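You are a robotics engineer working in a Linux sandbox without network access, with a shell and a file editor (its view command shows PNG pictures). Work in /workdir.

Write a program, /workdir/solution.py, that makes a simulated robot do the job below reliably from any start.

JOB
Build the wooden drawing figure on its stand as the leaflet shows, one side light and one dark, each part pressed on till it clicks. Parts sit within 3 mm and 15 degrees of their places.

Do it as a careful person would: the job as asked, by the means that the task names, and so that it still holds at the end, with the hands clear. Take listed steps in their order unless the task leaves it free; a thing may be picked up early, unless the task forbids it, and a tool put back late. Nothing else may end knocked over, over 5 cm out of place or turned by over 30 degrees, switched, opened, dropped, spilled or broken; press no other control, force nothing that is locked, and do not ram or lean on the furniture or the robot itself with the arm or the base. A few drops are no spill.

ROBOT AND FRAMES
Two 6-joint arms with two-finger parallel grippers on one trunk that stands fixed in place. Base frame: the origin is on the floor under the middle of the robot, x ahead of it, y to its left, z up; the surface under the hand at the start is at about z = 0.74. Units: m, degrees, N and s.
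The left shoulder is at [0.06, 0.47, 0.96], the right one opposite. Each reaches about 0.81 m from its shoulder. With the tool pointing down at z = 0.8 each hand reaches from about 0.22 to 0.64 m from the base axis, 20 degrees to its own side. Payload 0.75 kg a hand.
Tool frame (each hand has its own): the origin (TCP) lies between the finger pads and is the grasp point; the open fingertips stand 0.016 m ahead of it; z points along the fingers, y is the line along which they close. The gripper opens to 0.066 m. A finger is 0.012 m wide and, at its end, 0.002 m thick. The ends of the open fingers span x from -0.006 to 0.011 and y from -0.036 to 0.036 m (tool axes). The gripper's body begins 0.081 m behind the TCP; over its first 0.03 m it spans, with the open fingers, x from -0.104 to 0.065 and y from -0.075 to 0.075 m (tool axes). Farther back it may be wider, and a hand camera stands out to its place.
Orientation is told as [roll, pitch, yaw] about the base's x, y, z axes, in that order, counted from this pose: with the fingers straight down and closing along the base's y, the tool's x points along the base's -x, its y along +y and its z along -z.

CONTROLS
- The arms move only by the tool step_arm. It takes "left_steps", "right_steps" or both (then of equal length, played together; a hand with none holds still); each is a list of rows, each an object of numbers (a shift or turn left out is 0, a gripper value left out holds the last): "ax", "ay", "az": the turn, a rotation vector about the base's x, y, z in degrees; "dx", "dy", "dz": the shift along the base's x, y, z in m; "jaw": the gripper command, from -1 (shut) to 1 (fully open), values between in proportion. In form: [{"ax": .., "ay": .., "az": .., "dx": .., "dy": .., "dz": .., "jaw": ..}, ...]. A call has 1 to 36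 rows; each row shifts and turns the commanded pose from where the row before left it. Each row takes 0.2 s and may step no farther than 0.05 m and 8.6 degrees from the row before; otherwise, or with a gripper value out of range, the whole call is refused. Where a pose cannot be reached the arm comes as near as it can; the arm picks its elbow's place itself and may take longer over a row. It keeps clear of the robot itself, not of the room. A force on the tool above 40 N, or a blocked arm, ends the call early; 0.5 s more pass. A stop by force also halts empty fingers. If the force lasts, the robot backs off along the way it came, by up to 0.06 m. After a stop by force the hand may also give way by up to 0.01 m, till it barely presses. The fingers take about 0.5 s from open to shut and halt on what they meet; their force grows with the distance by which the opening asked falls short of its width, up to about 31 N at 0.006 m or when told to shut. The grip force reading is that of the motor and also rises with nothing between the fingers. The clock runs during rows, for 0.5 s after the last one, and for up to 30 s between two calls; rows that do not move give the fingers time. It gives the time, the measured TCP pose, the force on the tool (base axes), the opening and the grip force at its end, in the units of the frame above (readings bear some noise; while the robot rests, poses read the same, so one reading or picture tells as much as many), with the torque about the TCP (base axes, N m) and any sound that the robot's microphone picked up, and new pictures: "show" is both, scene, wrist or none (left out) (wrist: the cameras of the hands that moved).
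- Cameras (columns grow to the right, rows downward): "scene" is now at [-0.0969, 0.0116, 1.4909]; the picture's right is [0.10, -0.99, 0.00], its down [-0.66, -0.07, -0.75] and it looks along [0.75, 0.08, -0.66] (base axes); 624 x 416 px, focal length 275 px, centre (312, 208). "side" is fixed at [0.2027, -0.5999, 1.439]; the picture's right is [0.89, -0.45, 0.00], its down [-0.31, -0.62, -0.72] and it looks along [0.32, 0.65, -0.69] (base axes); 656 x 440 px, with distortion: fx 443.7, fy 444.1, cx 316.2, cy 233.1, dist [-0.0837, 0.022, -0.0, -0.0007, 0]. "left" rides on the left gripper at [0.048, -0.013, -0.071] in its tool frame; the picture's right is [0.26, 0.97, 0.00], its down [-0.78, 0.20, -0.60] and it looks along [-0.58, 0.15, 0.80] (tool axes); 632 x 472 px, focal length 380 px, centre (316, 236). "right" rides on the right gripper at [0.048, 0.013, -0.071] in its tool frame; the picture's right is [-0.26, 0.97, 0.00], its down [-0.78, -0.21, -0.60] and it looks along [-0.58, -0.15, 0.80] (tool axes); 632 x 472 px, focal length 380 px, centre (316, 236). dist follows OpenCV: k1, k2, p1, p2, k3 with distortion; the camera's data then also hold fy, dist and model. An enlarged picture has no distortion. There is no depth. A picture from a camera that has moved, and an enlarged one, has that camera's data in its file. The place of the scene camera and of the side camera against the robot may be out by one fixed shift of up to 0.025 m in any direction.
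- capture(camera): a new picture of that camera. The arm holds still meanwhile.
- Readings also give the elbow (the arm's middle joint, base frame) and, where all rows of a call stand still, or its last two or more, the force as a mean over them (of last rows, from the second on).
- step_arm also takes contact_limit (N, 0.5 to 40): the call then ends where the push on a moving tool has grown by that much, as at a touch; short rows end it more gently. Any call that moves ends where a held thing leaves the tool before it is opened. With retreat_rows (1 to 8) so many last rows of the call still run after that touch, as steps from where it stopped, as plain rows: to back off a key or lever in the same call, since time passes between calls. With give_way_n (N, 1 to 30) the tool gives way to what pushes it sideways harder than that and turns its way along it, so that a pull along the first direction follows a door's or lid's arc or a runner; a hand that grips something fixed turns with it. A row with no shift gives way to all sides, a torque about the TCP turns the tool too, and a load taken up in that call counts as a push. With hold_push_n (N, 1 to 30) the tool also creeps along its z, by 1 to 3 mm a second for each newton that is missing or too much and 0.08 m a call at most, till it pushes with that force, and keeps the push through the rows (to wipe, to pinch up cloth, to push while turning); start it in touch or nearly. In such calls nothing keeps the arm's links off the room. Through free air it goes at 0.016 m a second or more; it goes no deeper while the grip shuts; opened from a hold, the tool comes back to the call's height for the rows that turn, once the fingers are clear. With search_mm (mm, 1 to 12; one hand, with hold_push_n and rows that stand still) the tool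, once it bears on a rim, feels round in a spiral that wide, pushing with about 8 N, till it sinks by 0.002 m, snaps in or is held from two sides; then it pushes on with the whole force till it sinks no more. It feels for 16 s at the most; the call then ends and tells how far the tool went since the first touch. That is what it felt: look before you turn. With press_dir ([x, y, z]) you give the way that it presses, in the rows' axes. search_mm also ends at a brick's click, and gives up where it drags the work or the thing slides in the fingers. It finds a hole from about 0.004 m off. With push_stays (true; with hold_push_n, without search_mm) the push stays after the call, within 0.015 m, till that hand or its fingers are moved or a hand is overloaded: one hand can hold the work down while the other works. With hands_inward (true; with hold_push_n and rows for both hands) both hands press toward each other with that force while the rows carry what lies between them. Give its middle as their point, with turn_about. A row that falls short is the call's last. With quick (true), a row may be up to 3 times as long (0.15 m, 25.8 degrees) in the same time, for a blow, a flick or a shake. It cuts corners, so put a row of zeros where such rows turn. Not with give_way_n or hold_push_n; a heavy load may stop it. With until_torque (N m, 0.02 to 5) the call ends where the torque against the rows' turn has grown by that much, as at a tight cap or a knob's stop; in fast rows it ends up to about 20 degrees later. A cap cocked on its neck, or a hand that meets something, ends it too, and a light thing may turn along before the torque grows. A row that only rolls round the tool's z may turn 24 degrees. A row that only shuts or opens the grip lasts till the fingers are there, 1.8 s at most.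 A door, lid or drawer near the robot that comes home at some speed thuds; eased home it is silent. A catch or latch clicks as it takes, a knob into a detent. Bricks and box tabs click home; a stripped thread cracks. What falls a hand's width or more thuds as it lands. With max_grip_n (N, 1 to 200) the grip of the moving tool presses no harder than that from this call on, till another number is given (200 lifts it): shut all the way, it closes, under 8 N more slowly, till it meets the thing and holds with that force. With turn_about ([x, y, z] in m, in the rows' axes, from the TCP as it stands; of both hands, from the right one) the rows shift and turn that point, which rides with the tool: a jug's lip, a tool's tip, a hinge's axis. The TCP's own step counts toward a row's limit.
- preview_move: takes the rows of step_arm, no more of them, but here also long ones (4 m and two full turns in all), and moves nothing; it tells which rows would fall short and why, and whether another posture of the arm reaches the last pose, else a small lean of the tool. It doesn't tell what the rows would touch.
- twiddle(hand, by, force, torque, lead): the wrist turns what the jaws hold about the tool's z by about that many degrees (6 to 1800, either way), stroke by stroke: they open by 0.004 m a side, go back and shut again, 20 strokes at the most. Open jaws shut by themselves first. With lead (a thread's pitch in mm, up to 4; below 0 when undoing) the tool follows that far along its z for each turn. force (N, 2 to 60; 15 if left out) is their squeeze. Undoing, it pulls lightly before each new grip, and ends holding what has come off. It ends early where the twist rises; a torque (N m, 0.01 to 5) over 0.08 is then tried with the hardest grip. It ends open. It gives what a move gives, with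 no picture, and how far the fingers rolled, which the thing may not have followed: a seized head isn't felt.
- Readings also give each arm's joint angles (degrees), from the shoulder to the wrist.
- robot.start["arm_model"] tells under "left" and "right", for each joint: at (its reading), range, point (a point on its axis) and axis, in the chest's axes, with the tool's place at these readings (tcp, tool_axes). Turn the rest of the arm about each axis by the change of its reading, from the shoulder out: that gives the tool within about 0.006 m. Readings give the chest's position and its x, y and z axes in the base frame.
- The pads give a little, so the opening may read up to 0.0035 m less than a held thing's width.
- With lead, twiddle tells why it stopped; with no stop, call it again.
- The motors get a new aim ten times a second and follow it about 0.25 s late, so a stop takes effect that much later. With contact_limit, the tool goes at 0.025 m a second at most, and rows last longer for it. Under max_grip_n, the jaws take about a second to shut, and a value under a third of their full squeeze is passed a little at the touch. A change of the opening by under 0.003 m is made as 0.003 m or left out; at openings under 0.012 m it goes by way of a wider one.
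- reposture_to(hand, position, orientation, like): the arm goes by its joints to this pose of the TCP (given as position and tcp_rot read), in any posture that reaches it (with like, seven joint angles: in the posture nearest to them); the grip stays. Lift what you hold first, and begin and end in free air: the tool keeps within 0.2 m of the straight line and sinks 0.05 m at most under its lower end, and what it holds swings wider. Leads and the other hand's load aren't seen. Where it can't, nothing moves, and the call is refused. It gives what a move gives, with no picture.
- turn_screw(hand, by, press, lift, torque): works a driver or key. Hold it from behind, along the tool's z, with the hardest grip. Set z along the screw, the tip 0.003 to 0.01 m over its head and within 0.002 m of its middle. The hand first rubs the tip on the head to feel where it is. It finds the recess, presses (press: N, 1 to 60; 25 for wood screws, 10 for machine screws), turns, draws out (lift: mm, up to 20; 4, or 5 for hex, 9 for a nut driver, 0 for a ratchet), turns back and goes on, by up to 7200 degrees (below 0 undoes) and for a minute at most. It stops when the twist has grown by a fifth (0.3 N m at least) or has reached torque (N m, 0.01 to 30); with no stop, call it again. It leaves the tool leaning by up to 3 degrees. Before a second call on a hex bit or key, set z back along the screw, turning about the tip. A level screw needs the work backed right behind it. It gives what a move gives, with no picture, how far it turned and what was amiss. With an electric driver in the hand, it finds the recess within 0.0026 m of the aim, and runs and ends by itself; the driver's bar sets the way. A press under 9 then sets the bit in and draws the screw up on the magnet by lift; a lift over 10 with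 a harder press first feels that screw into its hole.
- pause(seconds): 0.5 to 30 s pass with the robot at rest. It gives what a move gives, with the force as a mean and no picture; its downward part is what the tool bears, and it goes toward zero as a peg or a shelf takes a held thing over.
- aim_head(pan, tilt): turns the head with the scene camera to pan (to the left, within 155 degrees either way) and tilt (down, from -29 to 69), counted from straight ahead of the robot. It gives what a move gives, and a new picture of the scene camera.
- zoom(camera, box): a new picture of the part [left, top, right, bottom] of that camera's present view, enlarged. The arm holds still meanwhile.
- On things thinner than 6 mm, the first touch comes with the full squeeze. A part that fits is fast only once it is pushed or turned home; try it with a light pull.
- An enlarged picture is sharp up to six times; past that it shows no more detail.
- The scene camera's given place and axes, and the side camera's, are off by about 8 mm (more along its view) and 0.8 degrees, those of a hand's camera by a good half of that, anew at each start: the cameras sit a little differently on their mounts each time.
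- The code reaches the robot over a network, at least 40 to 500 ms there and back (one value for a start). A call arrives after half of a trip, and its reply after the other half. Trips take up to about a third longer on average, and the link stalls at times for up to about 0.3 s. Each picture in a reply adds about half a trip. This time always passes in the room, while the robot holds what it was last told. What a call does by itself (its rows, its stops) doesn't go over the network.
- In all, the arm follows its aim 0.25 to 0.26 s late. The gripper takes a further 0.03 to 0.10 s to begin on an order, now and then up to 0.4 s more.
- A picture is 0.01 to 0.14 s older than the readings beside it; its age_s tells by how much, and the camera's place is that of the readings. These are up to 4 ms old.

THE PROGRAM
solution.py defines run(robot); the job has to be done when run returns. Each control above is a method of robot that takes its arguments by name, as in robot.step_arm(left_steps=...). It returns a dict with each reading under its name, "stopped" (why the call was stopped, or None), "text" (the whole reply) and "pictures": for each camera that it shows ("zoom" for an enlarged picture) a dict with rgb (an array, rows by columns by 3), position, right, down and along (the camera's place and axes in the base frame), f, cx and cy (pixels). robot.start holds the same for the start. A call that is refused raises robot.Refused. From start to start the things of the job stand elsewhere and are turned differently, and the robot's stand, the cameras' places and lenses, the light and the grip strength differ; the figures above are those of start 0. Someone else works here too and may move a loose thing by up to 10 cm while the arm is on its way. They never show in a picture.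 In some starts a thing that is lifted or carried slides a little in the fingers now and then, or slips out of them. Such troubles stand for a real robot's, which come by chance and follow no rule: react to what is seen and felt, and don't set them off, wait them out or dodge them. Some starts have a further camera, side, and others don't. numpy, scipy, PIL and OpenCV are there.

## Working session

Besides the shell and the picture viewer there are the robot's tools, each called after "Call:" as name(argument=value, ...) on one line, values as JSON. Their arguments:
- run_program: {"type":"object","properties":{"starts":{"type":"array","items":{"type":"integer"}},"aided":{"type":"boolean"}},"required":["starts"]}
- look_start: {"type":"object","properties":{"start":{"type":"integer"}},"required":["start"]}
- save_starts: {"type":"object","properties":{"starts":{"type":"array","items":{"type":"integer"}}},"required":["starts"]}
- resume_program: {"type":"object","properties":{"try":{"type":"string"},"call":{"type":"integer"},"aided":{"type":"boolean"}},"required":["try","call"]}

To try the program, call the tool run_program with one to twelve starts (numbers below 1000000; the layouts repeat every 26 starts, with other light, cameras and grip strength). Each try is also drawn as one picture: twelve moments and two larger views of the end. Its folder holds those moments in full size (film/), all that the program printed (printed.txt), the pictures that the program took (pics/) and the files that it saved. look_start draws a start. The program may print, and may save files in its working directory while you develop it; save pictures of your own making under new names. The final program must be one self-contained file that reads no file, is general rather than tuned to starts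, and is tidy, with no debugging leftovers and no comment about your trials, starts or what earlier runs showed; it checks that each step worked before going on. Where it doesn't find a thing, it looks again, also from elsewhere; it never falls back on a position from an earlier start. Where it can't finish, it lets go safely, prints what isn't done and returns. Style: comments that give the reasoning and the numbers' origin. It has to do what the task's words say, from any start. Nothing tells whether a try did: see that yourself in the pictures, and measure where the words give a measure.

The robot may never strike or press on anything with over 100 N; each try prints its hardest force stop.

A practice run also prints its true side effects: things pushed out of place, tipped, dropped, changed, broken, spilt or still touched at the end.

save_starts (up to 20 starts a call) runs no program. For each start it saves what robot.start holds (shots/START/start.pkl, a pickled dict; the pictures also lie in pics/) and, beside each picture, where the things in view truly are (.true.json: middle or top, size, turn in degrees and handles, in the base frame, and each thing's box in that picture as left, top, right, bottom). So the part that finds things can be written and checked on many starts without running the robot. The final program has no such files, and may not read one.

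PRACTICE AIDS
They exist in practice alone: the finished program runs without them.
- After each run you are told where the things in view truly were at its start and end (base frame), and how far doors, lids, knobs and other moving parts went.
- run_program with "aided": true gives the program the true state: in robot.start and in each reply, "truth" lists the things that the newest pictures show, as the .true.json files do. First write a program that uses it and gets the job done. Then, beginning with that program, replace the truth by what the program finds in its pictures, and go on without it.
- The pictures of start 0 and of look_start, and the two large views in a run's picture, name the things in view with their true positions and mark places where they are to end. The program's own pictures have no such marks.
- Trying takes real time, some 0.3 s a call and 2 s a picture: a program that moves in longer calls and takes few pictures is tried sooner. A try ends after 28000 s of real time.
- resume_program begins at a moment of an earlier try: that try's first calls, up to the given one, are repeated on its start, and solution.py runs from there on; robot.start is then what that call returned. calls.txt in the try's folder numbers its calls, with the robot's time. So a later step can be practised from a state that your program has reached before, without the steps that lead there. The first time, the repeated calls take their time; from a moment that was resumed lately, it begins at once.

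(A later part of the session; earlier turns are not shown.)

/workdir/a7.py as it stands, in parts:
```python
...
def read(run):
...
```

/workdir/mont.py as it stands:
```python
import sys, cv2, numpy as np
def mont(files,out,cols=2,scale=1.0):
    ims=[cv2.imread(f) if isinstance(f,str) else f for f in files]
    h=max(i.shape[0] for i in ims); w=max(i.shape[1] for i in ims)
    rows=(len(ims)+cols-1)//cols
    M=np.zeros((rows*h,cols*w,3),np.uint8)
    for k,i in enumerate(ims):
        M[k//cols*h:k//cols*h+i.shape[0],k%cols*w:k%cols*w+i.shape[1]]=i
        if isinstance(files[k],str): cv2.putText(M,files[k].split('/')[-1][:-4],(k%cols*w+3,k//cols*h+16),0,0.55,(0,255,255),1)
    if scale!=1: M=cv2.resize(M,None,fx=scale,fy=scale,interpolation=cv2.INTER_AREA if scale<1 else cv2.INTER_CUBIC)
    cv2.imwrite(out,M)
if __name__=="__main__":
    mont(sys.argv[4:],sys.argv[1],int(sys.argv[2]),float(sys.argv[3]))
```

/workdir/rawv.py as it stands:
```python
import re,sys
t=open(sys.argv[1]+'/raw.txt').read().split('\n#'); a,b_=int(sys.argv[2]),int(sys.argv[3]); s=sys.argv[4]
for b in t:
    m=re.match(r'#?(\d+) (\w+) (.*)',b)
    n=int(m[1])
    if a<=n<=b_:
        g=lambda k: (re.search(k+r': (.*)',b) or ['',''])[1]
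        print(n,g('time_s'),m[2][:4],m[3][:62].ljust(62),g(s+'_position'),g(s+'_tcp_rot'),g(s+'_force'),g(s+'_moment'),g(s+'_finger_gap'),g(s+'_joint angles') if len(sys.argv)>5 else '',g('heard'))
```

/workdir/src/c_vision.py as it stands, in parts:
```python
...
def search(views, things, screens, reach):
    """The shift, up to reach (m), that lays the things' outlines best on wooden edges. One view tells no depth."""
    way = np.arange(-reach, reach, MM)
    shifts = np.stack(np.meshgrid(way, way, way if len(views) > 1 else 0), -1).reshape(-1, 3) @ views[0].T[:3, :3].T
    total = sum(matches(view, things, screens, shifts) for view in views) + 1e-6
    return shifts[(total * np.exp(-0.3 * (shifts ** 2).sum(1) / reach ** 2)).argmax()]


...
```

```bash
cd /workdir && cat src/c_vision.py
```

```text
# ---------------------------------------------------------------------------
# Pictures and outline fitting
# ---------------------------------------------------------------------------

def ramp(value, low, high):
    return np.clip((value - low) / (high - low), 0, 1)


def woodness(rgb):
    """How much colours look like either wood.

    Both woods have red over blue by 0.45 to 0.7 (log); board, table, paper and gripper stay under
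    0.3. Yellow things are told by their green, which is far over their blue.
    """
    r, g, b = np.moveaxis(np.log(rgb + 8), -1, 0)
    return ramp(r - b, 0.22, 0.42) * ramp(r - g, 0.02, 0.12) * ramp(g - b, 0.68, 0.55)


class View:
    """A picture with its camera. T is the camera's pose (x right, y down, z along)."""

    def __init__(self, picture):
        rot = np.column_stack([picture[k] for k in ("right", "down", "along")])
        self.T = pose(Rotation.from_matrix(rot).as_matrix(), picture["position"])
        self.f = picture["f"]
        # The given centre counts from the picture's corner, array indices from the first pixel's middle.
        self.centre = np.array([picture["cx"], picture["cy"]]) - 0.5
        self.rgb = cv2.GaussianBlur(picture["rgb"].astype(np.float32), (0, 0), 0.8)
        self.size = np.array(self.rgb.shape[1::-1])
        self.wood = woodness(self.rgb).astype(np.float32)

    def project(self, points):
        """Pixels and depths of points."""
        local = apply(inv(self.T), points)
        depth = np.maximum(local[..., 2], 0.005)
        return local[..., :2] / depth[..., None] * self.f + self.centre, depth

    def ray(self, pixels):
        pixels = np.asarray(pixels, float)
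        local = np.concatenate([(pixels - self.centre) / self.f, np.ones(pixels.shape[:-1] + (1,))], -1)
        return local @ self.T[:3, :3].T

    def on_plane(self, pixels, z):
        ray = self.ray(pixels)
        return self.T[:3, 3] + ray * ((z - self.T[2, 3]) / ray[..., 2:])

    def holds(self, pixels, border=0):
        return ((pixels > border) & (pixels < self.size - 1 - border)).all(-1)


def sample(image, pixels):
    pixels = pixels.astype(np.float32)
    return cv2.remap(image, pixels[..., 0], pixels[..., 1], cv2.INTER_LINEAR, borderMode=cv2.BORDER_REPLICATE)


class Hull:
    """The outline of one piece of a thing in a view."""

    def __init__(self, view, thing, piece):
        self.thing, self.piece = thing, piece
        points = apply(thing.T, piece.points)
        pixels, depth = view.project(points)
        self.low, self.high = pixels.min(0), pixels.max(0)
        self.shows = depth.max() > 0.02 and (self.high > 0).all() and (self.low < view.size).all()
        self.ahead = depth.min() > 0.01
        self.index = cv2.convexHull(pixels.astype(np.float32), returnPoints=False)[:, 0]
        self.points, self.corners, self.depth = points[self.index], pixels[self.index], depth[self.index]
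        self.edges = np.roll(self.corners, -1, 0) - self.corners
        self.normals = unit(self.edges[:, ::-1] * [1, -1])
        self.offsets = (self.normals * self.corners).sum(1)
        self.eye = apply(inv(thing.T), view.T[:3, 3])

    def outside(self, pixels):
        """How far pixels lie outside (below 0: inside)."""
        return (pixels @ self.normals.T - self.offsets).max(1)

    def hides(self, points):
        """Whether points that show within the outline lie behind every face that looks at the camera."""
        planes = self.piece.planes
        planes = planes[planes[:, :3] @ self.eye + planes[:, 3] > 0]
        return (apply(inv(self.thing.T), points) @ planes[:, :3].T + planes[:, 3] < -0.05 * MM).all(1)

    def walk(self, spacing):
        """Points spaced evenly along the outline, with their edges' numbers and shares along these."""
        lengths = np.linalg.norm(np.roll(self.points, -1, 0) - self.points, axis=1)
        ends = np.cumsum(lengths)
        way = np.arange(spacing / 2, ends[-1], max(spacing, ends[-1] / 200))
        edge = np.searchsorted(ends, way)
        share = 1 - (ends[edge] - way) / lengths[edge]
        return self.points[edge] + share[:, None] * (np.roll(self.points, -1, 0) - self.points)[edge], edge, share


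class Outline:
    """Points on the visible outlines of things in a view, one every 1.5 mm. Screens only hide."""

    def __init__(self, view, things, screens=()):
        self.view = view
        hulls = [Hull(view, thing, piece) for thing in [*things, *screens] for piece in thing.pieces]
        hulls = [hull for hull in hulls if hull.shows and (hull.ahead or hull.thing.name != "body")]
        found = [(np.zeros((0, 3)), np.zeros((0, 2)), np.zeros(0, int))]
        for k, hull in enumerate(hulls):
            if hull.thing in things and hull.ahead:
                places, edge, _ = hull.walk(1.5 * MM)
                found.append((places, hull.normals[edge], np.full(len(edge), k)))
        places, normals, source = map(np.concatenate, zip(*found))
        stuff = np.array([hull.piece.stuff for hull in hulls] + [""])[source]
        owner = np.array([things.index(hull.thing) if hull.thing in things else -1 for hull in hulls] + [-1])[source]
        pixels, depth = view.project(places)
        keep = view.holds(pixels, 4)
        for k, hull in enumerate(hulls):
            # Edges within 0.7 mm of what may hide them can't be told from its own.
            margin = max(1.5, 0.7 * MM * view.f / hull.depth.mean()) * (2 if hull.thing in screens else 1)
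            near = np.flatnonzero(keep & (source != k) & (pixels > hull.low - margin).all(1)
                                  & (pixels < hull.high + margin).all(1))
            if not len(near):
                continue
            out = hull.outside(pixels[near])
            own = owner[near] == (things.index(hull.thing) if hull.thing in things else -1)
            seam = own & (stuff[near] == hull.piece.stuff) & (hull.outside(pixels[near] + normals[near]) < 1)
            inside = places[near].copy()
            rim = out > -1
            if rim.any():
                inward = unit(hull.corners.mean(0) - pixels[near[rim]]) * (out[rim, None] + 1.5) * 1.5
                inside[rim] = view.T[:3, 3] + view.ray(pixels[near[rim]] + inward) * depth[near[rim], None]
            keep[near[seam | ((out < np.where(own, 0, margin)) & hull.hides(inside))]] = False
        self.places, self.pixels, self.normals = places[keep], pixels[keep], normals[keep]
        self.stuff, self.owner, self.scale = stuff[keep], owner[keep], view.f / depth[keep]

    def edges(self, way):
        """How strong, and how like the expected one, an edge is at these distances (pixels) along each normal."""
        step = way[1] - way[0]
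        inset, span = max(2, int(round(2 / step))), max(1, int(round(1 / step)))
        way = way[0] + np.arange(-inset, len(way) + inset) * step
        line = self.pixels[:, None] + way[None, :, None] * self.normals[:, None]
        side = self.normals[:, None, ::-1] * [1, -1] * max(1.2, step / 2)
        rgb = sum(sample(self.view.rgb, line + k * side) for k in (-1, 0, 1)) / 3
        wood = sample(self.view.wood, line)
        at = np.arange(inset, len(way) - inset)
        inner, outer = np.log(rgb[:, at - inset] + 8), np.log(rgb[:, at + inset] + 8)
        strength = np.linalg.norm(rgb[:, at + span] - rgb[:, at - span], axis=2)
        strength /= (rgb[:, at - inset] + rgb[:, at + inset]).mean(2) / 2 + 30
        more = np.moveaxis(inner - outer, 2, 0)
        wood_in, wood_out = wood[:, at - inset], wood[:, at + inset]
        # Wood has to lie inside its edge, with something less red outside or, if it is dark, paler.
        wooden = wood_in * np.maximum(0.25, np.maximum(1 - wood_out, ramp(more[0] - more[2], 0.08, 0.25)))
        like = {"light": wooden * ramp(inner[..., 0], 3.9, 4.4),
                "dark": np.maximum(wooden * ramp(more[0], 1.0, 0.6), wood_in * ramp(-more[0], 0.2, 0.5)),
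                "cream": ramp(more[2], 0.05, 0.25),
                "metal": 0.5 * (1 - 0.8 * wood_in),
                "black": ramp(-more[1], 0.15, 0.6) * ramp(inner[..., 1], 4.6, 4.2),
                "board": ramp(more[2] - more[1], 0.03, 0.1) * (1 - wood_out)}
        likeness = sum((self.stuff == stuff)[:, None] * value for stuff, value in like.items())
        return strength, cv2.blur(likeness.astype(np.float32), (3, 1))

    def find(self, reach):
        """The nearest fitting edge within reach (m) of each point: how far out it lies (m), and how sure that is."""
        reach = np.maximum(reach * self.scale, 2.5)
        step = max(0.5, np.median(reach) / 14)
        way = np.arange(-1, 2 * int(np.median(reach) * 1.3 / step) + 2) * step
        way -= way.mean()
        strength, likeness = self.edges(way)
        rank = np.sqrt(strength) * likeness * np.exp(-0.5 * (way / reach[:, None]) ** 2)
        rows = np.arange(len(reach))
        best = rank[:, 1:-1].argmax(1) + 1
        sure = ramp(rank[rows, best], 0.04, 0.35)
        for _ in range(2):
            uphill = np.stack([strength[rows, best + k] for k in (-1, 0, 1)]).argmax(0) - 1
            best = np.clip(best + uphill, 1, len(way) - 2)
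        before, peak, after = (strength[rows, best + k] for k in (-1, 0, 1))
        fine = np.clip(0.5 * (after - before) / np.maximum(2 * peak - before - after, 1e-6), -1, 1)
        return (way[best] + fine * step) / self.scale, sure * ramp(peak, 0.03, 0.12)

    def slopes(self):
        """How far the points move along their normals for each metre that they are shifted."""
        local = apply(inv(self.view.T), self.places)
        along = -(self.normals * local[:, :2]).sum(1) / local[:, 2]
        return np.column_stack([self.normals, along]) @ self.view.T[:3, :3].T


class Slack:
    """One way in which poses may be wrong: the members move together about a hinge, by these sigmas."""

    def __init__(self, members, hinge, shifts, turns):
        self.members, self.hinge = members, hinge
        self.sigma = np.r_[np.broadcast_to(shifts, 3) * MM, np.broadcast_to(turns, 3) * DEG]
        self.used = np.zeros(6)

    def move(self, step):
        change = self.hinge @ shift(*step[:3]) @ turn(step[3:]) @ inv(self.hinge)
        for member in self.members:
            member.T = change @ member.T
        self.hinge = shift(*(self.hinge[:3, :3] @ step[:3])) @ self.hinge
        self.used += step


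def fit(views, things, slacks, reaches, screens=()):
    """Takes up the slacks so that the things' outlines lie on the pictures' edges.

    Each round looks for edges within the next of the reaches (mm). Leaves in each thing the share
    of its outline that found its edge (score), and gives the covariance of the slacks.
    """
    prior = np.diag(np.concatenate([slack.sigma for slack in slacks]) ** -2)
    known = prior
    for reach in np.multiply(reaches, MM):
        rows = []
        for view in views:
            line = Outline(view, things, screens)
            if not len(line.places):
                continue
            g = line.slopes()
            columns = []
            for slack in slacks:
                sign = np.array([thing in slack.members for thing in things])[line.owner] * 1.0 - (view in slack.members)
                lever = np.cross(line.places - slack.hinge[:3, 3], g)
                columns += [sign[:, None] * (part @ slack.hinge[:3, :3]) for part in (g, lever)]
            rows.append((np.hstack(columns), *line.find(reach), line.scale, line.owner))
        if not rows:
            break
        J, miss, sure, scale, owner = map(np.concatenate, zip(*rows))
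        # Edges are good to 0.4 pixels and shapes to 0.15 mm, but their errors hold over three points or so.
        noise = np.hypot(0.4 / scale, 0.15 * MM)
        spread = np.maximum(reach / 3, 1.5 * noise)
        used = np.concatenate([slack.used for slack in slacks])
        step = np.zeros(len(used))
        for _ in range(4):
            weight = sure / (1 + ((miss - J @ step) / spread) ** 2) ** 2 / (3 * np.maximum(noise, reach / 6) ** 2)
            known = J.T @ (J * weight[:, None]) + prior
            step = np.linalg.solve(known, J.T @ (weight * miss) - prior @ used)
        for slack, share in zip(slacks, step.reshape(-1, 6)):
            slack.move(share)
        agree = np.minimum(2 * sure, 1) * np.exp(-0.5 * ((miss - J @ step) / (2 * noise)) ** 2)
        for k, thing in enumerate(things):
            mine = owner == k
            thing.score, thing.seen = agree[mine].sum() / (mine.sum() + 3), mine.sum()
    return np.linalg.inv(known)


def mean_score(things):
    return np.average([thing.score for thing in things], weights=[thing.seen + 1 for thing in things])


def matches(view, things, screens, shifts):
    """How well the things' outlines would lie on wooden edges after each of these shifts."""
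    line = Outline(view, things, screens)
    wooden = np.flatnonzero((line.stuff == "light") | (line.stuff == "dark"))
    if len(wooden) < 15:
        return np.zeros(len(shifts))
    wooden = wooden[::len(wooden) // 400 + 1]
    # Work at about a pixel a millimetre.
    shrink = min(1.0, 1000 / np.median(line.scale[wooden]))
    rgb, wood = (cv2.resize(image, None, fx=shrink, fy=shrink, interpolation=cv2.INTER_AREA) for image in (view.rgb, view.wood))
    middle = line.places[wooden].mean(0)
    offsets = np.round(np.clip((view.project(middle + shifts)[0] - view.project(middle)[0]) * shrink, -200, 200)).astype(int)
    level = rgb.mean(2) + 30
    across, down = (cv2.Sobel(rgb, -1, k, 1 - k) / 4 for k in (1, 0))
    r = np.abs(offsets).max()
    total = np.zeros((2 * r + 1, 2 * r + 1), np.float32)
    bins = np.round(np.arctan2(*line.normals[wooden].T[::-1]) / (np.pi / 6)).astype(int) % 12
    for k in set(bins):
        c, s = np.cos(k * np.pi / 6), np.sin(k * np.pi / 6)
        inner, outer = (cut(wood, (round(side * 2 * c), round(side * 2 * s)), wood.shape[::-1]) for side in (-1, 1))
        edge = np.minimum(np.linalg.norm(c * across + s * down, axis=2) / level, 0.25) * inner * (1 - 0.65 * outer)
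        edge = np.pad(cv2.GaussianBlur(edge, (0, 0), 1.3), r + 1)
        for u, v in np.round((line.pixels[wooden[bins == k]] + 0.5) * shrink + 0.5).astype(int):
            total += edge[v:v + 2 * r + 1, u:u + 2 * r + 1]
    return total[offsets[:, 1] + r, offsets[:, 0] + r] / np.sqrt(len(wooden))


def search(views, things, screens, reach):
    """The shift, up to reach (m), that lays the things' outlines best on wooden edges. One view tells no depth."""
    way = np.arange(-reach, reach, MM)
    shifts = np.stack(np.meshgrid(way, way, way if len(views) > 1 else 0), -1).reshape(-1, 3) @ views[0].T[:3, :3].T
    total = sum(matches(view, things, screens, shifts) for view in views) + 1e-6
    return shifts[(total * np.exp(-0.3 * (shifts ** 2).sum(1) / reach ** 2)).argmax()]


def cut(image, corner, size):
    """A window (column, row; width, height) of a map, with zeros beyond its border."""
    return cv2.warpAffine(image, np.float32([[1, 0, -corner[0]], [0, 1, -corner[1]]]), (int(size[0]), int(size[1])),
                          flags=cv2.INTER_NEAREST)
```

```bash
cd /workdir && cat src/e_survey.py; cat lg.py dev.py; nproc; free -g
```

```text
# ---------------------------------------------------------------------------
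# Finding things on the table
# ---------------------------------------------------------------------------

# The part of the table that is searched (x and y ranges): all that the arms can reach.
AREA = np.array([[0.20, 0.80], [-0.56, 0.56]])
# How far a part's axis tilts from the upright when it lies; this follows from its taper.
LYING = {"shin": 87, "thigh": 86, "upper arm": 93, "forearm": 92, "hand": 98, "hips": 100, "chest": 86, "head": 78}
ROUND = ("shin", "thigh", "upper arm", "forearm", "head")
LIMBS = ("shin", "thigh", "upper arm", "forearm", "hand")


def rests(name):
    """The ways in which a part can rest, as poses with its middle over the origin. Upright is the last."""
    kind = kind_of(name)
    ways = [rx(LYING[kind] * DEG)] if kind in LYING else [ry(np.pi / 2), ry(-np.pi / 2)] if kind == "foot" else []
    if kind == "chest":
        ways.append(ways[0] @ rz(np.pi))
    thing = Thing(name, None)
    ways = [way @ shift(*-thing.middle) for way in ways + [np.eye(4)]]
    return [shift(0, 0, -apply(way, thing.points)[:, 2].min()) @ way for way in ways]


RESTS = {name: rests(name) for name in SHAPES}


@functools.cache
def symmetries(name):
    """The turns that leave a part looking the same."""
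    kind = kind_of(name)
    step = 10 if kind in ROUND else 180 if kind in ("hips", "hand") else 360
    return np.array([rz(a * DEG) for a in range(0, 360, step)])


def lean(thing):
    """The turn (a rotation vector) that would lay a thing as it rests on a flat floor."""
    ups = (np.array(RESTS[thing.name])[:, None] @ symmetries(thing.name))[..., 2, :3].reshape(-1, 3)
    return swing(thing.T[:3, :3] @ ups[(ups @ thing.T[2, :3]).argmax()], UP)


class Board(Thing):
    """The board that the kit lies on. Its frame is at the middle of its top."""

    def __init__(self, T):
        across, along, thick = np.divide(BOARD, (2, 2, 1))
        super().__init__("board", T, [box((-across, across), (-along, along), (-thick, 0), "board")])

    def inside(self, points):
        """How far points lie within its edges."""
        return (np.multiply(BOARD[:2], MM / 2) - np.abs(apply(inv(self.T), points)[..., :2])).min(-1)

    def floor(self, points):
        """The height of what lies under points. The step is spread over 8 mm, as places are no surer."""
        return TABLE + (FLOOR - TABLE) * ramp(self.inside(points), -1 * MM, 7 * MM)

    def bear(self, thing, eye):
        """Slides a thing along the line of sight till it rests on table or board.

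        A picture hardly tells its distance, nor a lean of a few degrees.
        """
        if np.linalg.norm(lean(thing)) < 6 * DEG:
            thing.T = turn(lean(thing), thing.centre) @ thing.T
        way = unit(thing.centre - eye)
        for _ in range(3):
            points = apply(thing.T, thing.points)
            high = (points[:, 2] - self.floor(points)).min()
            thing.T = shift(*(way / -way[2] if way[2] < -0.4 else -UP) * high * 0.9) @ thing.T


def lying_slack(thing, shifts=4.0, turns=10.0):
    """A loose thing may be off in the table's plane; it may also lean on a pin or the board's edge."""
    return Slack([thing], shift(*thing.centre), (shifts, shifts, 0.4), (turns / 2, turns / 2, turns))


def neutral(rgb):
    """The colour that grey would have among these pixels, at the brightness of table and board.

    Against green, the table's red and blue are -0.12 and -0.15 (log), the board's -0.02 and 0.07.
    """
    tints = np.log((rgb + 8) / (rgb[:, 1:2] + 8))
    cast = tints - np.where(tints[:, 2:] > -0.04, (-0.02, 0, 0.07), (-0.12, 0, -0.15))
    plain = np.abs(cast).max(1) < 0.11
    if plain.sum() < 500:
        return np.median(rgb[:, 1])
    return np.median(rgb[plain, 1]) * np.exp(np.median(cast[plain], 0))


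class TopView:
    """Pictures from one standpoint, laid onto the table's plane at 1 mm a pixel (rows: x, columns: y)."""

    def __init__(self, views, screens=()):
        self.views, self.screens, self.eye = views, screens, views[0].T[:3, 3]
        xs, ys = (np.arange(low, high, MM) for low, high in AREA)
        self.grid = np.stack([*np.meshgrid(xs, ys, indexing="ij"), np.full((len(xs), len(ys)), FLOOR)], -1)
        self.rgb = np.zeros(self.grid.shape, np.float32)
        self.wood = np.zeros(self.grid.shape[:2], np.float32)
        self.seen = np.zeros(self.grid.shape[:2], bool)
        for view in views:
            pixels, depth = view.project(self.grid)
            shown = view.holds(pixels, 1) & (depth > 0.02)
            if not shown.any():
                continue
            rgb, wood = sample(view.rgb, pixels)[shown], sample(view.wood, pixels)[shown]
            self.rgb[shown] = rgb / neutral(rgb)
            self.wood[shown] = wood
            self.seen |= shown
        for screen in screens:
            self.seen &= self.cover(screen) == 0
        self.wood *= self.seen
        pale = ramp(self.rgb[..., 0], 0.9, 1.15)
        self.light, self.dark = self.wood * (0.5 + 0.5 * pale), self.wood * (1 - 0.9 * pale)

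    def cells(self, points):
        """Where points show in the top view (column, row)."""
        drop = np.maximum(self.eye[2] - points[..., 2:], 0.01)
        flat = self.eye[:2] + (points[..., :2] - self.eye[:2]) * (self.eye[2] - FLOOR) / drop
        return np.clip((flat - AREA[:, 0]) / MM, -5000, 5000)[..., ::-1].astype(np.float32)

    def cover(self, thing, stuffs=("light", "dark", "black")):
        """The mask of what a thing covers."""
        return painted([self.cells(apply(thing.T, piece.points)) for piece in thing.pieces if piece.stuff in stuffs],
                       self.wood.shape)

    def shade(self, name):
        """The map of a part's wood. The other wood counts a little: light parts have shaded rims."""
        return self.wood if name in ("stand", "chest") else self.dark if "dark" in name else self.light

    def likeness(self, thing):
        """How much more of its wood lies within a thing's outline than in a ring around it."""
        clouds = [self.cells(apply(thing.T, piece.points)) for piece in thing.pieces if piece.stuff != "metal"]
        corner, size = window(np.vstack(clouds), 6)
        weights = stamp(painted([cloud - corner for cloud in clouds], size[::-1]), 9)
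        return (cut(self.shade(thing.name), corner, size) * weights).sum()

    def find_board(self):
        r, g, b = np.moveaxis(np.log(self.rgb + 0.05), -1, 0)
        blue = cv2.morphologyEx(((b > g - 0.03) & (b > r + 0.02) & self.seen).astype(np.uint8), cv2.MORPH_OPEN, np.ones((9, 9)))
        blue = cv2.resize(blue.astype(np.float32), None, fx=0.25, fy=0.25, interpolation=cv2.INTER_AREA) - 0.4
        found = []
        for yaw in np.arange(-30, 31, 2) * DEG:
            corners = apply(rz(yaw), np.multiply([(-1, -1, 0), (-1, 1, 0), (1, 1, 0), (1, -1, 0)], BOARD) / 8)[:, 1::-1]
            mask = np.zeros((201, 201), np.float32)
            cv2.fillConvexPoly(mask, np.round(corners + 100).astype(np.int32), 1)
            _, best, _, (column, row) = cv2.minMaxLoc(cv2.matchTemplate(np.pad(blue, 100), mask, cv2.TM_CCORR))
            found.append((best / mask.sum(), yaw, self.grid[4 * row + 2, 4 * column + 2]))
        best, yaw, middle = max(found, key=lambda entry: entry[0])
        return Board(shift(*middle) @ rz(yaw)) if best > 0.2 else None

    def clutter(self, board, things):
        """Points on what is neither table, board nor part. White beyond the board is the standing leaflet."""
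        r, g, b = np.moveaxis(np.log(self.rgb + 0.05), -1, 0)
        other = self.seen & ((g < r + 0.03) | (g > 0.4)) & (board.inside(self.grid) < -0.01)
        local = apply(inv(board.T), self.grid)
        for thing in things:
            other &= cv2.dilate(self.cover(thing), np.ones((13, 13))) == 0
        white = other & (g > 0.3) & (np.abs(r - b) < 0.3) & (local[..., 0] > 0.15) & (np.abs(local[..., 1]) < 0.42)
        points = []
        for mask, grow, heights in ((other, 35, (0.015, 0.035)), (white, 11, np.arange(0, 0.28, 0.015))):
            mask = cv2.morphologyEx(cv2.morphologyEx(mask.astype(np.uint8), cv2.MORPH_CLOSE, np.ones((5, 5))),
                                    cv2.MORPH_OPEN, np.ones((grow, grow)))[::12, ::12]
            if grow == 11:
                mask = mask & (np.cumsum(mask, 0) == 1)
            # The leaflet leans back by about a quarter of its height.
            points += [self.grid[::12, ::12][mask > 0] + (0.25 * height * (grow == 11), 0, height) for height in heights]
        return np.vstack(points)

    def guesses(self, name, board, blob):
        """The best poses of a part within a blob (left, top, width, height, area), by masks at 2 mm a pixel."""
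        middle = self.grid[blob[1] + blob[3] // 2, blob[0] + blob[2] // 2].copy()
        middle[2] = board.floor(middle)
        solid = [piece.points for piece in SHAPES[name] if piece.stuff in ("light", "dark")]
        found = []
        for way in RESTS[name]:
            alike = way[2, 2] > 0.9 and kind_of(name) in ROUND + ("stand",)
            yaws = np.arange(0, 360, 360 if alike else 12) * DEG
            clouds = [self.cells(apply(way, points) @ axis_turns(2, -yaws) + middle) / 2 for points in solid]
            corner, size = window(np.concatenate(clouds, 1).reshape(-1, 2), 3)
            room = np.maximum(blob[2:4] // 2 - size // 3, 8) + size
            start = (blob[:2] + blob[2:4] // 2) // 2 - room // 2
            shade = cv2.resize(cut(self.shade(name), 2 * start, 2 * room), tuple(room), interpolation=cv2.INTER_AREA)
            tried = []
            for k, yaw in enumerate(yaws):
                mask = painted([cloud[k] - corner for cloud in clouds], size[::-1])
                if 4 * mask.sum() > 2.2 * blob[4]:
                    continue
                _, best, _, at = cv2.minMaxLoc(cv2.matchTemplate(shade, stamp(mask, 5), cv2.TM_CCORR))
                tried.append((best, yaw, middle + np.r_[(start + at - corner)[::-1] * 2 * MM, 0]))
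            # A part looks much alike from several sides: keep the best pose of each quarter turn.
            while tried:
                best, yaw, at = max(tried, key=lambda entry: entry[0])
                found.append((best, name, at, shift(*at) @ rz(yaw) @ way))
                tried = [entry for entry in tried if np.cos(entry[1] - yaw) < 0.3]
        return [entry for entry in found if entry[0] > 0.3]

    def turn_stand(self, stand):
        """Turns the stand so that its prints lie on the palest and the darkest patch."""
        spots = np.array([(x, y, 18) for x in (-LEGS, LEGS) for y in range(-28, 10, 4)]) * MM

        def contrast(T):
            cream, dark = sample(self.rgb, self.cells(apply(T, spots))[None]).reshape(2, -1, 3)
            return cream[:, 2].mean() - dark[:, 0].mean()
        stand.T = max((stand.T @ rz(yaw * DEG) for yaw in range(0, 360, 5)), key=contrast)

    def judge(self, thing, board, known, reaches):
        """Fits a guess and gives its merit: up to 1 for its edges, up to 1 for its mask, less for leaning."""
        views = [view for view in self.views if view.holds(view.project(thing.centre)[0], -60)]
        near = [other for other in known if np.linalg.norm(other.centre - thing.centre) < 0.12]
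        fit(views, [thing], [lying_slack(thing)], reaches, [*near, *self.screens])
        board.bear(thing, self.eye)
        thing.merit = thing.score + self.likeness(thing) - 0.25 * np.linalg.norm(lean(thing))
        return thing.merit

    def find(self, names, board, known=(), near=None):
        """Finds these things among the wooden blobs (near a point, if given), apart from the things known."""
        taken = np.zeros(self.wood.shape, np.uint8)
        for thing in known:
            taken |= self.cover(thing)
        free = ((self.wood > 0.5) & (cv2.dilate(taken, np.ones((3, 3))) == 0)).astype(np.uint8)
        _, labels, blobs, _ = cv2.connectedComponentsWithStats(cv2.morphologyEx(free, cv2.MORPH_OPEN, np.ones((5, 5))))
        guesses = []
        for label, blob in enumerate(blobs):
            if label == 0 or blob[4] < 110 or blob[2:4].max() > 330:
                continue
            mine = labels == label
            if near is not None and np.linalg.norm(self.grid[mine] - near, axis=1).min() > 0.03:
                continue
            pale = (self.light[mine] > self.dark[mine]).sum()
            for name in names:
                if (blob[4] - pale if "dark" in name else pale) > 80:
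                    guesses += self.guesses(name, board, blob)
        # Only guesses that come near the best one for their spot are worth fitting, and few of them finely.
        rough = []
        merits, spots = np.array([g[0] for g in guesses]), np.array([g[2] for g in guesses])
        for best, name, at, T in guesses:
            if best > 0.78 * merits[np.linalg.norm(spots - at, axis=1) < 0.012].max():
                thing = Thing(name, T)
                if name == "stand":
                    self.turn_stand(thing)
                if self.judge(thing, board, known, (3.5, 2)) > 0.6:
                    rough.append(thing)
        merits, spots = np.array([t.merit for t in rough]), np.array([t.centre for t in rough])
        fine = [thing for thing, at in zip(rough, spots)
                if thing.merit > merits[np.linalg.norm(spots - at, axis=1) < 0.012].max() - 0.35
                and self.judge(thing, board, known, (2, 1.5, 1)) > 1.0]
        chosen = {}
        for thing in sorted(fine, key=lambda thing: -thing.merit):
            mask = self.cover(thing)
            if thing.name not in chosen and (mask & taken).sum() < 0.3 * mask.sum():
                chosen[thing.name] = thing
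                taken |= mask
        return chosen


def painted(clouds, shape):
    """The mask of the convex hulls of these clouds of pixels."""
    mask = np.zeros(shape, np.uint8)
    for cloud in clouds:
        cv2.fillConvexPoly(mask, np.round(cv2.convexHull(cloud.astype(np.float32)) * 8).astype(np.int32), 1, shift=3)
    return mask


def window(cloud, margin):
    corner = np.floor(cloud.min(0)).astype(int) - margin
    return corner, np.ceil(cloud.max(0)).astype(int) + margin + 1 - corner


def stamp(mask, width):
    """Weights that give the mean within a mask less the mean in a ring around it."""
    ring = cv2.dilate(mask, np.ones((width, width))) - mask
    return mask * np.float32(1 / max(mask.sum(), 1)) - ring * np.float32(1 / max(ring.sum(), 1))


def level(views, board):
    """Corrects the scene camera's height and tilt by the board's known size."""
    # The camera may be off by a fixed 25 mm and a further 8 mm and 0.8 degrees.
    slacks = [Slack(views, shift(*views[0].T[:3, 3]), (0.01, 0.01, 16), (0.8, 0.8, 0.001)),
              Slack([board], board.T, (30, 30, 0.01), (0.001, 0.001, 5))]
    fit(views, [board], slacks, (20, 15, 10, 6, 4, 3, 2))


import sys,re
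run,a,b=sys.argv[1],int(sys.argv[2]),int(sys.argv[3]); pat=sys.argv[4] if len(sys.argv)>4 else None
for l in open(f'runs/{run}/log.txt'):
    w=l.rstrip().split(' '); n=int(w[0][1:]); t=' '.join(w[3:])
    if not a<=n<=b: continue
    if pat=='m':
        if re.match(r' d\d|held|look|settled|tips|miss|closed|stock|figure|put down',t): continue
        t=re.sub(r'inhand.*','',t); t=t.replace("reply step_arm None ",'')
    elif pat and not re.search(pat,t): continue
    print(n,t[:210])
import glob,json,pickle,os,sys,time
for _f in sorted(glob.glob('/workdir/src/[a-y]_*.py')): exec(compile(open(_f).read(),_f,'exec'))
from mont import mont
np.set_printoptions(precision=2,suppress=True,linewidth=200)
def load(f):
    p=json.load(open(f[:-4]+'.json')); p['rgb']=cv2.imread(f)[:,:,::-1].copy(); return p
def draw(v,things,screens=(),gain=1,k=1):
    im=cv2.resize(np.clip(v.rgb[:,:,::-1]*gain,0,255).astype(np.uint8),None,fx=k,fy=k)
    o=Outline(v,things,screens)
    if len(o.places):
        d,s=o.find(.0008)
        for p,a,b,sc in zip(o.pixels,d,s,o.scale): cv2.circle(im,tuple(np.round(((p+.5)*k-.5)*8).astype(int)),8,(255,255,0) if b>.3 and abs(a)<max(.0005,1/sc) else (255,0,255),-1,cv2.LINE_AA,3)
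    return im
class Fake:
    def __init__(s,start): s.start=pickle.load(open(f'/workdir/shots/{start%26 if start%26<20 else 0}/start.pkl','rb'))
def cell(path):
    d=pickle.load(open(path,'rb')); s=int(path.split('start')[1].split('/')[0])
    c=Worker(Fake(s)); c.things={n:Thing(n,T) for n,T in d['things'].items()}; c.clutter=d['clutter']; c.built=d['built']; c.scene_fix=d['fix']
    c.board=Board(d['board'])
    for a in c.arms:
        for k,v in d['arms'][a.name].items(): setattr(a,k,v)
        a.T=a.tool(a.q)
        if path.startswith("states"): a.note_pose(c.home(a)); a.aim=a.q
    return c

def state(run,call):
    s=int(run.split('start')[1])
    class U(pickle.Unpickler):
        def persistent_load(_,p): return globals()[p[1]] if p[0]=='cls' else SHAPES[p[1]] if p[0]=='shape' else Fake(s)
    return U(open('/workdir/runs/%s/state%04d.pkl'%(run,call),'rb')).load()

def logged(run,n):
    "the view, things and screens of debug picture n"
    calls,T,things,screens=pickle.load(open(f'/workdir/runs/{run}/d{n:03d}.pkl','rb'))
    im=cv2.imread(f'/workdir/runs/{run}/d{n:03d}.jpg'); best=None
    for f in glob.glob(f'/workdir/runs/{run}/pics/*.png'):
        k=int(os.path.basename(f).split('_')[0])
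        if not calls-6<=k<=calls+60: continue
        o=cv2.imread(f)
        if o.shape!=im.shape: continue
        e=np.abs(cv2.GaussianBlur(o,(0,0),.8).astype(int)-im).mean()
        if best is None or e<best[0]: best=e,f
    v=View(load(best[1])); v.T=T
    return v,things,screens
2
               total        used        free      shared  buff/cache   available
Mem:               3           0           3           0           0           3
Swap:              0           0           0
```

```bash
cd /workdir && python3 lg.py 032_start35 330 740 m | cut -c1-170
```

```text
330 push 12 [0.7 -0.1 -0.4] [-6.1 -3.9 19.3] 14.40
331 ['heard: snap']
331 push 15 [3.0 -1.4 -10.7] [4.3 2.0 13.5] 12.70
332 eased [2.8 -1.4 -10.8] [-3.7 -2.0 5.6]
336 BUILT dark shin 0 [-0.0 -0.0 0.0]
336 STEP light thigh left 0.56 True False [0.0 0.0 0.0] [0.1 -10.0 -0.1] [0.2 0.1 -10.0]
357 sight [-41.6 4.3 30.6] [1.3 -0.0 0.2] 
363 sight [2.1 1.1 14.8] [-0.7 -0.2 -0.9] 
367 sight [1.4 1.6 11.6] [-0.8 0.1 -3.2] 
376 sight [1.4 0.6 12.8] [-1.0 0.2 -3.2] 
380 sight [1.4 0.9 11.3] [-0.8 0.2 -3.8] 
387 sight [1.3 0.5 13.0] [-0.9 0.3 -3.0] 
395 sight [1.3 1.0 12.1] [-0.6 0.5 -1.3] 
398 SETBACK the light thigh doesn't find its pin
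420 check d193 st:0.72 lifo:0.49 dafo:0.56 lish:0.59 dash:0.61
420 STEP light thigh left 0.86 True False [0.0 0.0 0.0] [0.2 -9.4 -3.5] [0.2 3.5 -9.4]
439 sight [-34.7 -1.1 45.7] [1.3 -0.2 0.9] 
445 sight [2.0 3.6 12.6] [-1.2 -0.4 -4.2] 
456 sight [0.1 1.5 10.7] [-0.9 0.2 4.3] 
457 dip [-2.0 0.6 5.3] [-9.4 5.7 4.4]
458 down [1.4 1.1 4.9] [-8.9 8.2 6.2]
461 sight [0.5 0.6 5.3] [-1.3 3.3 4.2] 
462 ['heard: snap']
462 push 3 [0.0 0.0 -0.1] [-8.3 5.4 7.9] 19.40
463 eased [-0.1 -0.1 -0.2] [-6.0 4.6 4.3]
467 BUILT light thigh 0 [0.0 0.0 0.0]
467 STEP dark thigh right 0.11 True False [0.0 0.0 0.0] [-0.0 9.9 -1.7] [0.3 -1.7 -9.9]
487 sight [38.8 2.8 37.9] [0.8 -0.2 -2.7] 
493 sight [-0.6 2.5 13.7] [0.2 -0.1 -1.0] 
499 sight [-0.8 1.0 12.0] [-0.0 -0.1 -1.7] 
500 dip [0.2 -0.7 5.2] [-2.7 0.0 3.3]
501 down [-0.1 -0.2 0.5] [-9.9 -5.3 5.1]
504 sight [-0.3 0.1 1.4] [-1.1 -0.4 -1.9] 
505 push 3 [-0.0 -0.0 0.4] [-2.2 -1.7 6.0] 19.10
506 ['heard: snap']
506 push 6 [0.3 0.1 -0.4] [-2.3 -1.2 8.4] 19.00
507 eased [0.2 0.1 -0.5] [3.6 0.3 1.6]
511 BUILT dark thigh 0 [-0.0 -0.0 0.0]
511 STEP hips left 1.94 True False [3.0 10.5 0.0] [9.9 0.2 -1.4] [-1.4 0.0 -9.9]
522 reply step_arm stopped in row 2 (left hand): the held thing left the tool; the commanded pose is now the measured one ['stopped in row 2 (left hand): the held thing l
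522 SETBACK the left arm was stopped (stopped in row 2 (left hand): the held thing left the tool; the commanded pose is now the measured one)
535 check d242 st:0.70 lifo:0.31 dafo:0.50 lish:0.55 dash:0.80 lith:0.72 dath:0.80
535 STEP hips left 1.72 True False [0.0 0.0 0.0] [9.5 0.2 -3.1] [-3.1 0.0 -9.5]
554 sight [-0.4 -46.1 36.7] [1.5 2.0 -2.5] 
561 sight [-0.1 2.5 17.9] [1.2 -0.0 -5.4] 
570 sight [0.5 0.5 14.3] [-1.8 -0.6 1.5] 
578 sight [0.4 -0.8 12.5] [0.9 0.9 0.3] 
589 sight [1.2 1.2 17.3] [-0.2 -0.3 0.9] 
594 sight [0.2 0.6 16.3] [0.3 -0.3 2.6] 
601 sight [0.3 -0.9 13.4] [0.2 0.7 -1.7] 
603 SETBACK the hips doesn't find its pin
624 check d281 st:0.66 lifo:0.36 dafo:0.45 lish:0.45 dash:0.77 lith:0.65 dath:0.76
624 STEP hips left 1.58 True False [0.0 0.0 0.0] [9.5 0.4 -3.1] [-3.1 -0.1 -9.5]
635 reply step_arm stopped in row 6 (left hand): the held thing left the tool; the commanded pose is now the measured one ['stopped in row 6 (left hand): the held thing l
635 SETBACK the left arm was stopped (stopped in row 6 (left hand): the held thing left the tool; the commanded pose is now the measured one)
646 check d286 st:0.66 lifo:0.39 dafo:0.45 lish:0.45 dash:0.77 lith:0.65 dath:0.76
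646 STEP hips left 1.86 True False [-8.9 -1.0 0.0] [9.5 0.4 -3.1] [-3.1 -0.1 -9.5]
656 check d289 st:0.66 lifo:0.38 dafo:0.45 lish:0.46 dash:0.78 lith:0.64 dath:0.76
656 STEP hips left 2.55 True False [-9.0 -1.0 0.0] [9.9 0.4 -1.5] [1.5 0.0 9.9]
675 sight [-6.1 -36.2 36.9] [-0.4 2.1 3.2] 
682 sight [-1.7 0.1 16.1] [0.2 -0.9 0.1] 
692 sight [1.6 0.6 13.3] [-0.2 -0.8 0.1] 
697 sight [1.1 0.2 13.5] [-0.1 -0.8 0.2] 
705 sight [1.0 0.8 14.8] [0.7 -0.9 0.0] 
709 sight [0.8 0.8 15.4] [1.2 -1.1 -0.1] 
718 sight [1.9 0.7 13.5] [-0.3 -1.0 0.0] 
721 SETBACK the hips doesn't find its pin
```

```bash
cd /workdir && python3 lg.py 032_start35 357 398 | cut -c1-220 | grep -v '^[0-9]*  d[0-9]' | grep -v held; python3 - <<'E'
import re
t=open('/workdir/runs/032_start35/raw.txt').read().split('\n#')
for b in t:
    n=int(re.match(r'#?(\d+)',b).group(1))
    if 360<=n<=398 and 'step_arm' in b.split('\n')[0]:
        print(n,b.split('\n')[0][14:90], re.search(r'left_position: (.*)',b).group(1), re.search(r'left_joint angles: (.*)',b).group(1))
E
```

```text
357 sight [-41.6 4.3 30.6] [1.3 -0.0 0.2] inhand [-0.0 0.0 0.2] [-0.4 -0.0 -0.0] off [12.5 2.2 7.6] [-0.9 -2.0 2.9] site [465.3 -34.9 751.3] [1.1 -0.7 -89.3]
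363 sight [2.1 1.1 14.8] [-0.7 -0.2 -0.9] inhand [0.0 -0.1 -0.1] [-0.1 -0.4 0.2] off [13.0 2.0 7.8] [-0.1 -2.0 2.2] site [465.4 -34.6 751.3] [1.1 -0.8 -89.2]
364 settled True
367 sight [1.4 1.6 11.6] [-0.8 0.1 -3.2] inhand [-0.0 0.0 -0.0] [-0.2 -0.1 0.0] off [13.6 2.4 7.4] [2.7 -1.9 2.5] site [465.6 -34.5 751.3] [1.2 -0.8 -89.3]
373 settled True
376 sight [1.4 0.6 12.8] [-1.0 0.2 -3.2] inhand [0.0 -0.0 -0.0] [-0.2 -0.0 0.1] off [14.1 2.3 7.7] [3.2 -1.8 2.3] site [465.7 -34.4 751.4] [1.3 -0.8 -89.4]
377 settled True
380 sight [1.4 0.9 11.3] [-0.8 0.2 -3.8] inhand [-0.0 0.0 0.1] [0.0 0.0 -0.0] off [13.8 2.4 7.5] [3.7 -2.1 2.8] site [465.8 -34.2 751.4] [1.3 -0.9 -89.4]
384 settled True
387 sight [1.3 0.5 13.0] [-0.9 0.3 -3.0] inhand [0.0 -0.1 -0.1] [-0.3 -0.1 0.1] off [13.5 2.3 7.9] [3.0 -1.8 2.5] site [465.9 -34.2 751.4] [1.4 -0.9 -89.4]
392 settled True
395 sight [1.3 1.0 12.1] [-0.6 0.5 -1.3] inhand [-0.0 0.1 0.1] [-0.2 0.2 -0.2] off [12.8 2.6 7.1] [1.7 -1.7 2.8] site [465.8 -34.2 751.5] [1.4 -0.9 -89.5]
398 settled True
398 SETBACK the light thigh doesn't find its pin
360 'left_steps': ('2 rows', [-0.0009, -0.0027, -0.0049], None)}  [0.4511, -0.0123, 0.8852] [35.6, 51.1, 0.0, 83.0, 113.8, 64.4, -138.0]
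364 'left_steps': ('2 rows', [0.0008, 0.0044, -0.0064], None)}  [0.4517, -0.0121, 0.8822] [35.5, 51.4, 0.0, 82.9, 113.8, 64.3, -137.9]
368 'left_steps': ('3 rows', [-0.0019, -0.0036, 0.0178], None)}  [0.4524, -0.0113, 0.8827] [35.5, 51.2, 0.0, 83.2, 113.9, 64.0, -137.7]
369 'left_steps': ('2 rows', [-0.0019, -0.0028, 0.0023], None)}  [0.4508, -0.0131, 0.8842] [35.7, 51.0, 0.0, 83.2, 114.0, 63.9, -138.1]
370 'left_steps': ('3 rows', [0.0034, 0.005, -0.0173], None)}  [0.4502, -0.013, 0.8828] [35.7, 51.2, 0.0, 83.2, 114.0, 64.0, -138.1]
371 'left_steps': ('3 rows', [0.0015, -0.0007, 0.0168], None)}  [0.4506, -0.0129, 0.8828] [35.7, 51.2, 0.0, 83.2, 114.1, 64.0, -138.1]
372 'left_steps': ('2 rows', [-0.0, -0.0, 0.0001], None)}  [0.4511, -0.0128, 0.8835] [35.7, 51.2, 0.0, 83.2, 114.1, 64.1, -138.2]
373 'left_steps': ('2 rows', [-0.0013, 0.0012, -0.0032], None)}  [0.4508, -0.012, 0.8828] [35.7, 51.1, 0.0, 83.4, 114.1, 64.1, -138.2]
377 'left_steps': ('3 rows', [0.0005, -0.0003, -0.0132], None)}  [0.4511, -0.0118, 0.8813] [35.6, 51.2, 0.0, 83.3, 113.9, 64.0, -138.0]
381 'left_steps': ('3 rows', [0.0001, 0.0004, 0.0152], None)}  [0.4511, -0.0116, 0.8834] [35.6, 50.9, 0.0, 83.6, 114.0, 63.8, -137.8]
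382 'left_steps': ('3 rows', [-0.0017, -0.0029, -0.012], None)}  [0.4519, -0.0124, 0.8843] [35.6, 51.2, 0.0, 83.0, 113.9, 64.1, -138.0]
383 'left_steps': ('3 rows', [-0.0007, 0.0011, 0.0106], None)}  [0.4513, -0.0124, 0.8835] [35.6, 51.2, 0.0, 83.0, 113.7, 64.1, -137.9]
384 'left_steps': ('2 rows', [-0.0001, -0.0002, 0.0002], None)}  [0.4507, -0.0119, 0.8828] [35.6, 51.1, 0.0, 83.2, 113.7, 64.1, -137.9]
388 'left_steps': ('3 rows', [0.0039, 0.0018, -0.0132], None)}  [0.4529, -0.0107, 0.8819] [35.4, 51.3, 0.0, 83.1, 113.8, 64.1, -137.8]
389 'left_steps': ('3 rows', [-0.0049, -0.0049, 0.0158], None)}  [0.4533, -0.0108, 0.882] [35.4, 51.3, 0.0, 83.1, 113.9, 64.1, -137.8]
390 'left_steps': ('2 rows', [0.0001, -0.0004, 0.0001], None)}  [0.4532, -0.011, 0.8826] [35.4, 51.3, 0.0, 83.1, 113.9, 64.1, -137.9]
391 'left_steps': ('2 rows', [-0.0013, 0.0003, -0.0087], None)}  [0.4523, -0.0121, 0.8829] [35.6, 51.3, 0.0, 83.1, 114.1, 64.1, -138.0]
392 'left_steps': ('2 rows', [0.0017, 0.003, 0.0054], None)}  [0.4516, -0.0123, 0.8829] [35.6, 51.2, 0.0, 83.1, 113.9, 64.1, -138.0]
396 'left_steps': ('2 rows', [0.003, 0.0014, 0.0022], None)}  [0.4502, -0.0118, 0.8829] [35.6, 51.2, 0.0, 83.3, 113.8, 64.3, -137.9]
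397 'left_steps': ('3 rows', [0.002, -0.0009, -0.0125], None)}  [0.4525, -0.0122, 0.8836] [35.6, 51.2, 0.0, 83.0, 114.0, 64.1, -138.0]
398 'left_steps': ('2 rows', [-0.006, -0.0039, 0.0062], None)}  [0.4524, -0.0123, 0.8837] [35.6, 51.3, 0.0, 83.0, 114.0, 64.1, -138.1]
```

```bash
cd /workdir && tail -2 runs/032_start30/log.txt | cut -c1-100; python3 lg.py 032_start35 511 535 | cut -c1-220; python3 rawv.py 032_start35 516 524 left; python3 lg.py 032_start35 624 660 | cut -c1-220; python3 rawv.py 032_start35 629 637 left
```

```text
c1193 3133s 263p figure d522 st:0.74 lifo:0.40 dafo:0.47 lish:0.54 dash:0.79 lith:0.79 dath:0.75 hi:
c1193 3134s 264p check d523 st:0.74 lifo:0.39 dafo:0.48 lish:0.54 dash:0.80 lith:0.79 dath:0.74 hi:0
511 BUILT dark thigh 0 [-0.0 -0.0 0.0]
511 STEP hips left 1.94 True False [3.0 10.5 0.0] [9.9 0.2 -1.4] [-1.4 0.0 -9.9]
514 look left d238 hi:0.91 [5.3 -2.9 4.1] [2.0 1.4 0.8]
517 look left d239 hi:0.87 [5.8 -2.7 4.1] [2.2 1.4 0.8]
519 look left d240 hi:0.88 [6.0 -2.6 4.2] [2.5 1.4 0.9]
520 miss [-1.7 0.9 -1.1] [-0.2 -0.1 -0.3] tips 2.92 [-0.1 -1.1 1.4 0.1 -0.1 -1.9]
522 reply step_arm stopped in row 2 (left hand): the held thing left the tool; the commanded pose is now the measured one ['stopped in row 2 (left hand): the held thing left the tool; the commanded pose is now the 
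522 SETBACK the left arm was stopped (stopped in row 2 (left hand): the held thing left the tool; the commanded pose is now the measured one)
535 figure d241 st:0.70 lifo:0.31 dafo:0.50 lish:0.55 dash:0.80 lith:0.72 dath:0.80 None 0.67 [467.7 -34.1 751.7] [1.6 -1.1 -89.3]
535 check d242 st:0.70 lifo:0.31 dafo:0.50 lish:0.55 dash:0.80 lith:0.72 dath:0.80
535 stock doubtful ['hips'] hips:1.69 MISSING []
535 STEP hips left 1.72 True False [0.0 0.0 0.0] [9.5 0.2 -3.1] [-3.1 0.0 -9.5]
624 figure d280 st:0.67 lifo:0.38 dafo:0.50 lish:0.47 dash:0.77 lith:0.60 dath:0.73 None 0.63 [467.7 -34.0 751.8] [1.6 -1.0 -89.3]
624 check d281 st:0.66 lifo:0.36 dafo:0.45 lish:0.45 dash:0.77 lith:0.65 dath:0.76
624 stock doubtful [] MISSING []
624 STEP hips left 1.58 True False [0.0 0.0 0.0] [9.5 0.4 -3.1] [-3.1 -0.1 -9.5]
626 look left d282 hi:0.80 bo:0.90 [0.6 1.4 -0.7] [2.1 -1.6 0.6]
629 look left d283 hi:0.89 bo:0.83 [0.1 1.2 -1.4] [1.6 -1.9 -0.1]
631 look left d284 hi:0.88 bo:0.81 [-0.1 0.4 -0.6] [1.3 -2.2 0.1]
632 miss [0.3 0.7 -0.0] [0.0 0.1 -0.2] tips 1.84 [0.1 1.1 -2.9 1.1 0.8 -0.9]
634 closed 61.00 60.52
635 reply step_arm stopped in row 6 (left hand): the held thing left the tool; the commanded pose is now the measured one ['stopped in row 6 (left hand): the held thing left the tool; the commanded pose is now the 
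635 SETBACK the left arm was stopped (stopped in row 6 (left hand): the held thing left the tool; the commanded pose is now the measured one)
646 figure d285 st:0.67 lifo:0.42 dafo:0.50 lish:0.47 dash:0.76 lith:0.60 dath:0.73 None 0.63 [467.7 -34.0 751.8] [1.6 -1.0 -89.4]
646 check d286 st:0.66 lifo:0.39 dafo:0.45 lish:0.45 dash:0.77 lith:0.65 dath:0.76
646 stock doubtful [] hips:1.70 MISSING []
646 STEP hips left 1.86 True False [-8.9 -1.0 0.0] [9.5 0.4 -3.1] [-3.1 -0.1 -9.5]
648 look left d287 hi:0.59 [2.9 -6.7 4.0] [1.8 0.7 1.0]
648 stock doubtful ['hips'] MISSING ['hips']
656 figure d288 st:0.67 lifo:0.42 dafo:0.50 lish:0.47 dash:0.77 lith:0.60 dath:0.73 None 0.63 [467.7 -34.0 751.8] [1.6 -1.0 -89.4]
656 check d289 st:0.66 lifo:0.38 dafo:0.45 lish:0.46 dash:0.78 lith:0.64 dath:0.76
656 stock doubtful [] hips:1.70 MISSING []
656 STEP hips left 2.55 True False [-9.0 -1.0 0.0] [9.9 0.4 -1.5] [1.5 0.0 9.9]
658 look left d290 hi:0.78 [4.1 -7.7 3.5] [-0.8 -0.4 0.4]Traceback (most recent call last):
  File "/workdir/rawv.py", line 2, in <module>
    t=open(sys.argv[1]+'/raw.txt').read().split('\n#'); a,b_=int(sys.argv[2]),int(sys.argv[3]); s=sys.argv[4]
      ~~~~^^^^^^^^^^^^^^^^^^^^^^^^
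FileNotFoundError: [Errno 2] No such file or directory: '032_start35/raw.txt'
Traceback (most recent call last):
  File "/workdir/rawv.py", line 2, in <module>
    t=open(sys.argv[1]+'/raw.txt').read().split('\n#'); a,b_=int(sys.argv[2]),int(sys.argv[3]); s=sys.argv[4]
      ~~~~^^^^^^^^^^^^^^^^^^^^^^^^
FileNotFoundError: [Errno 2] No such file or directory: '032_start35/raw.txt'
```

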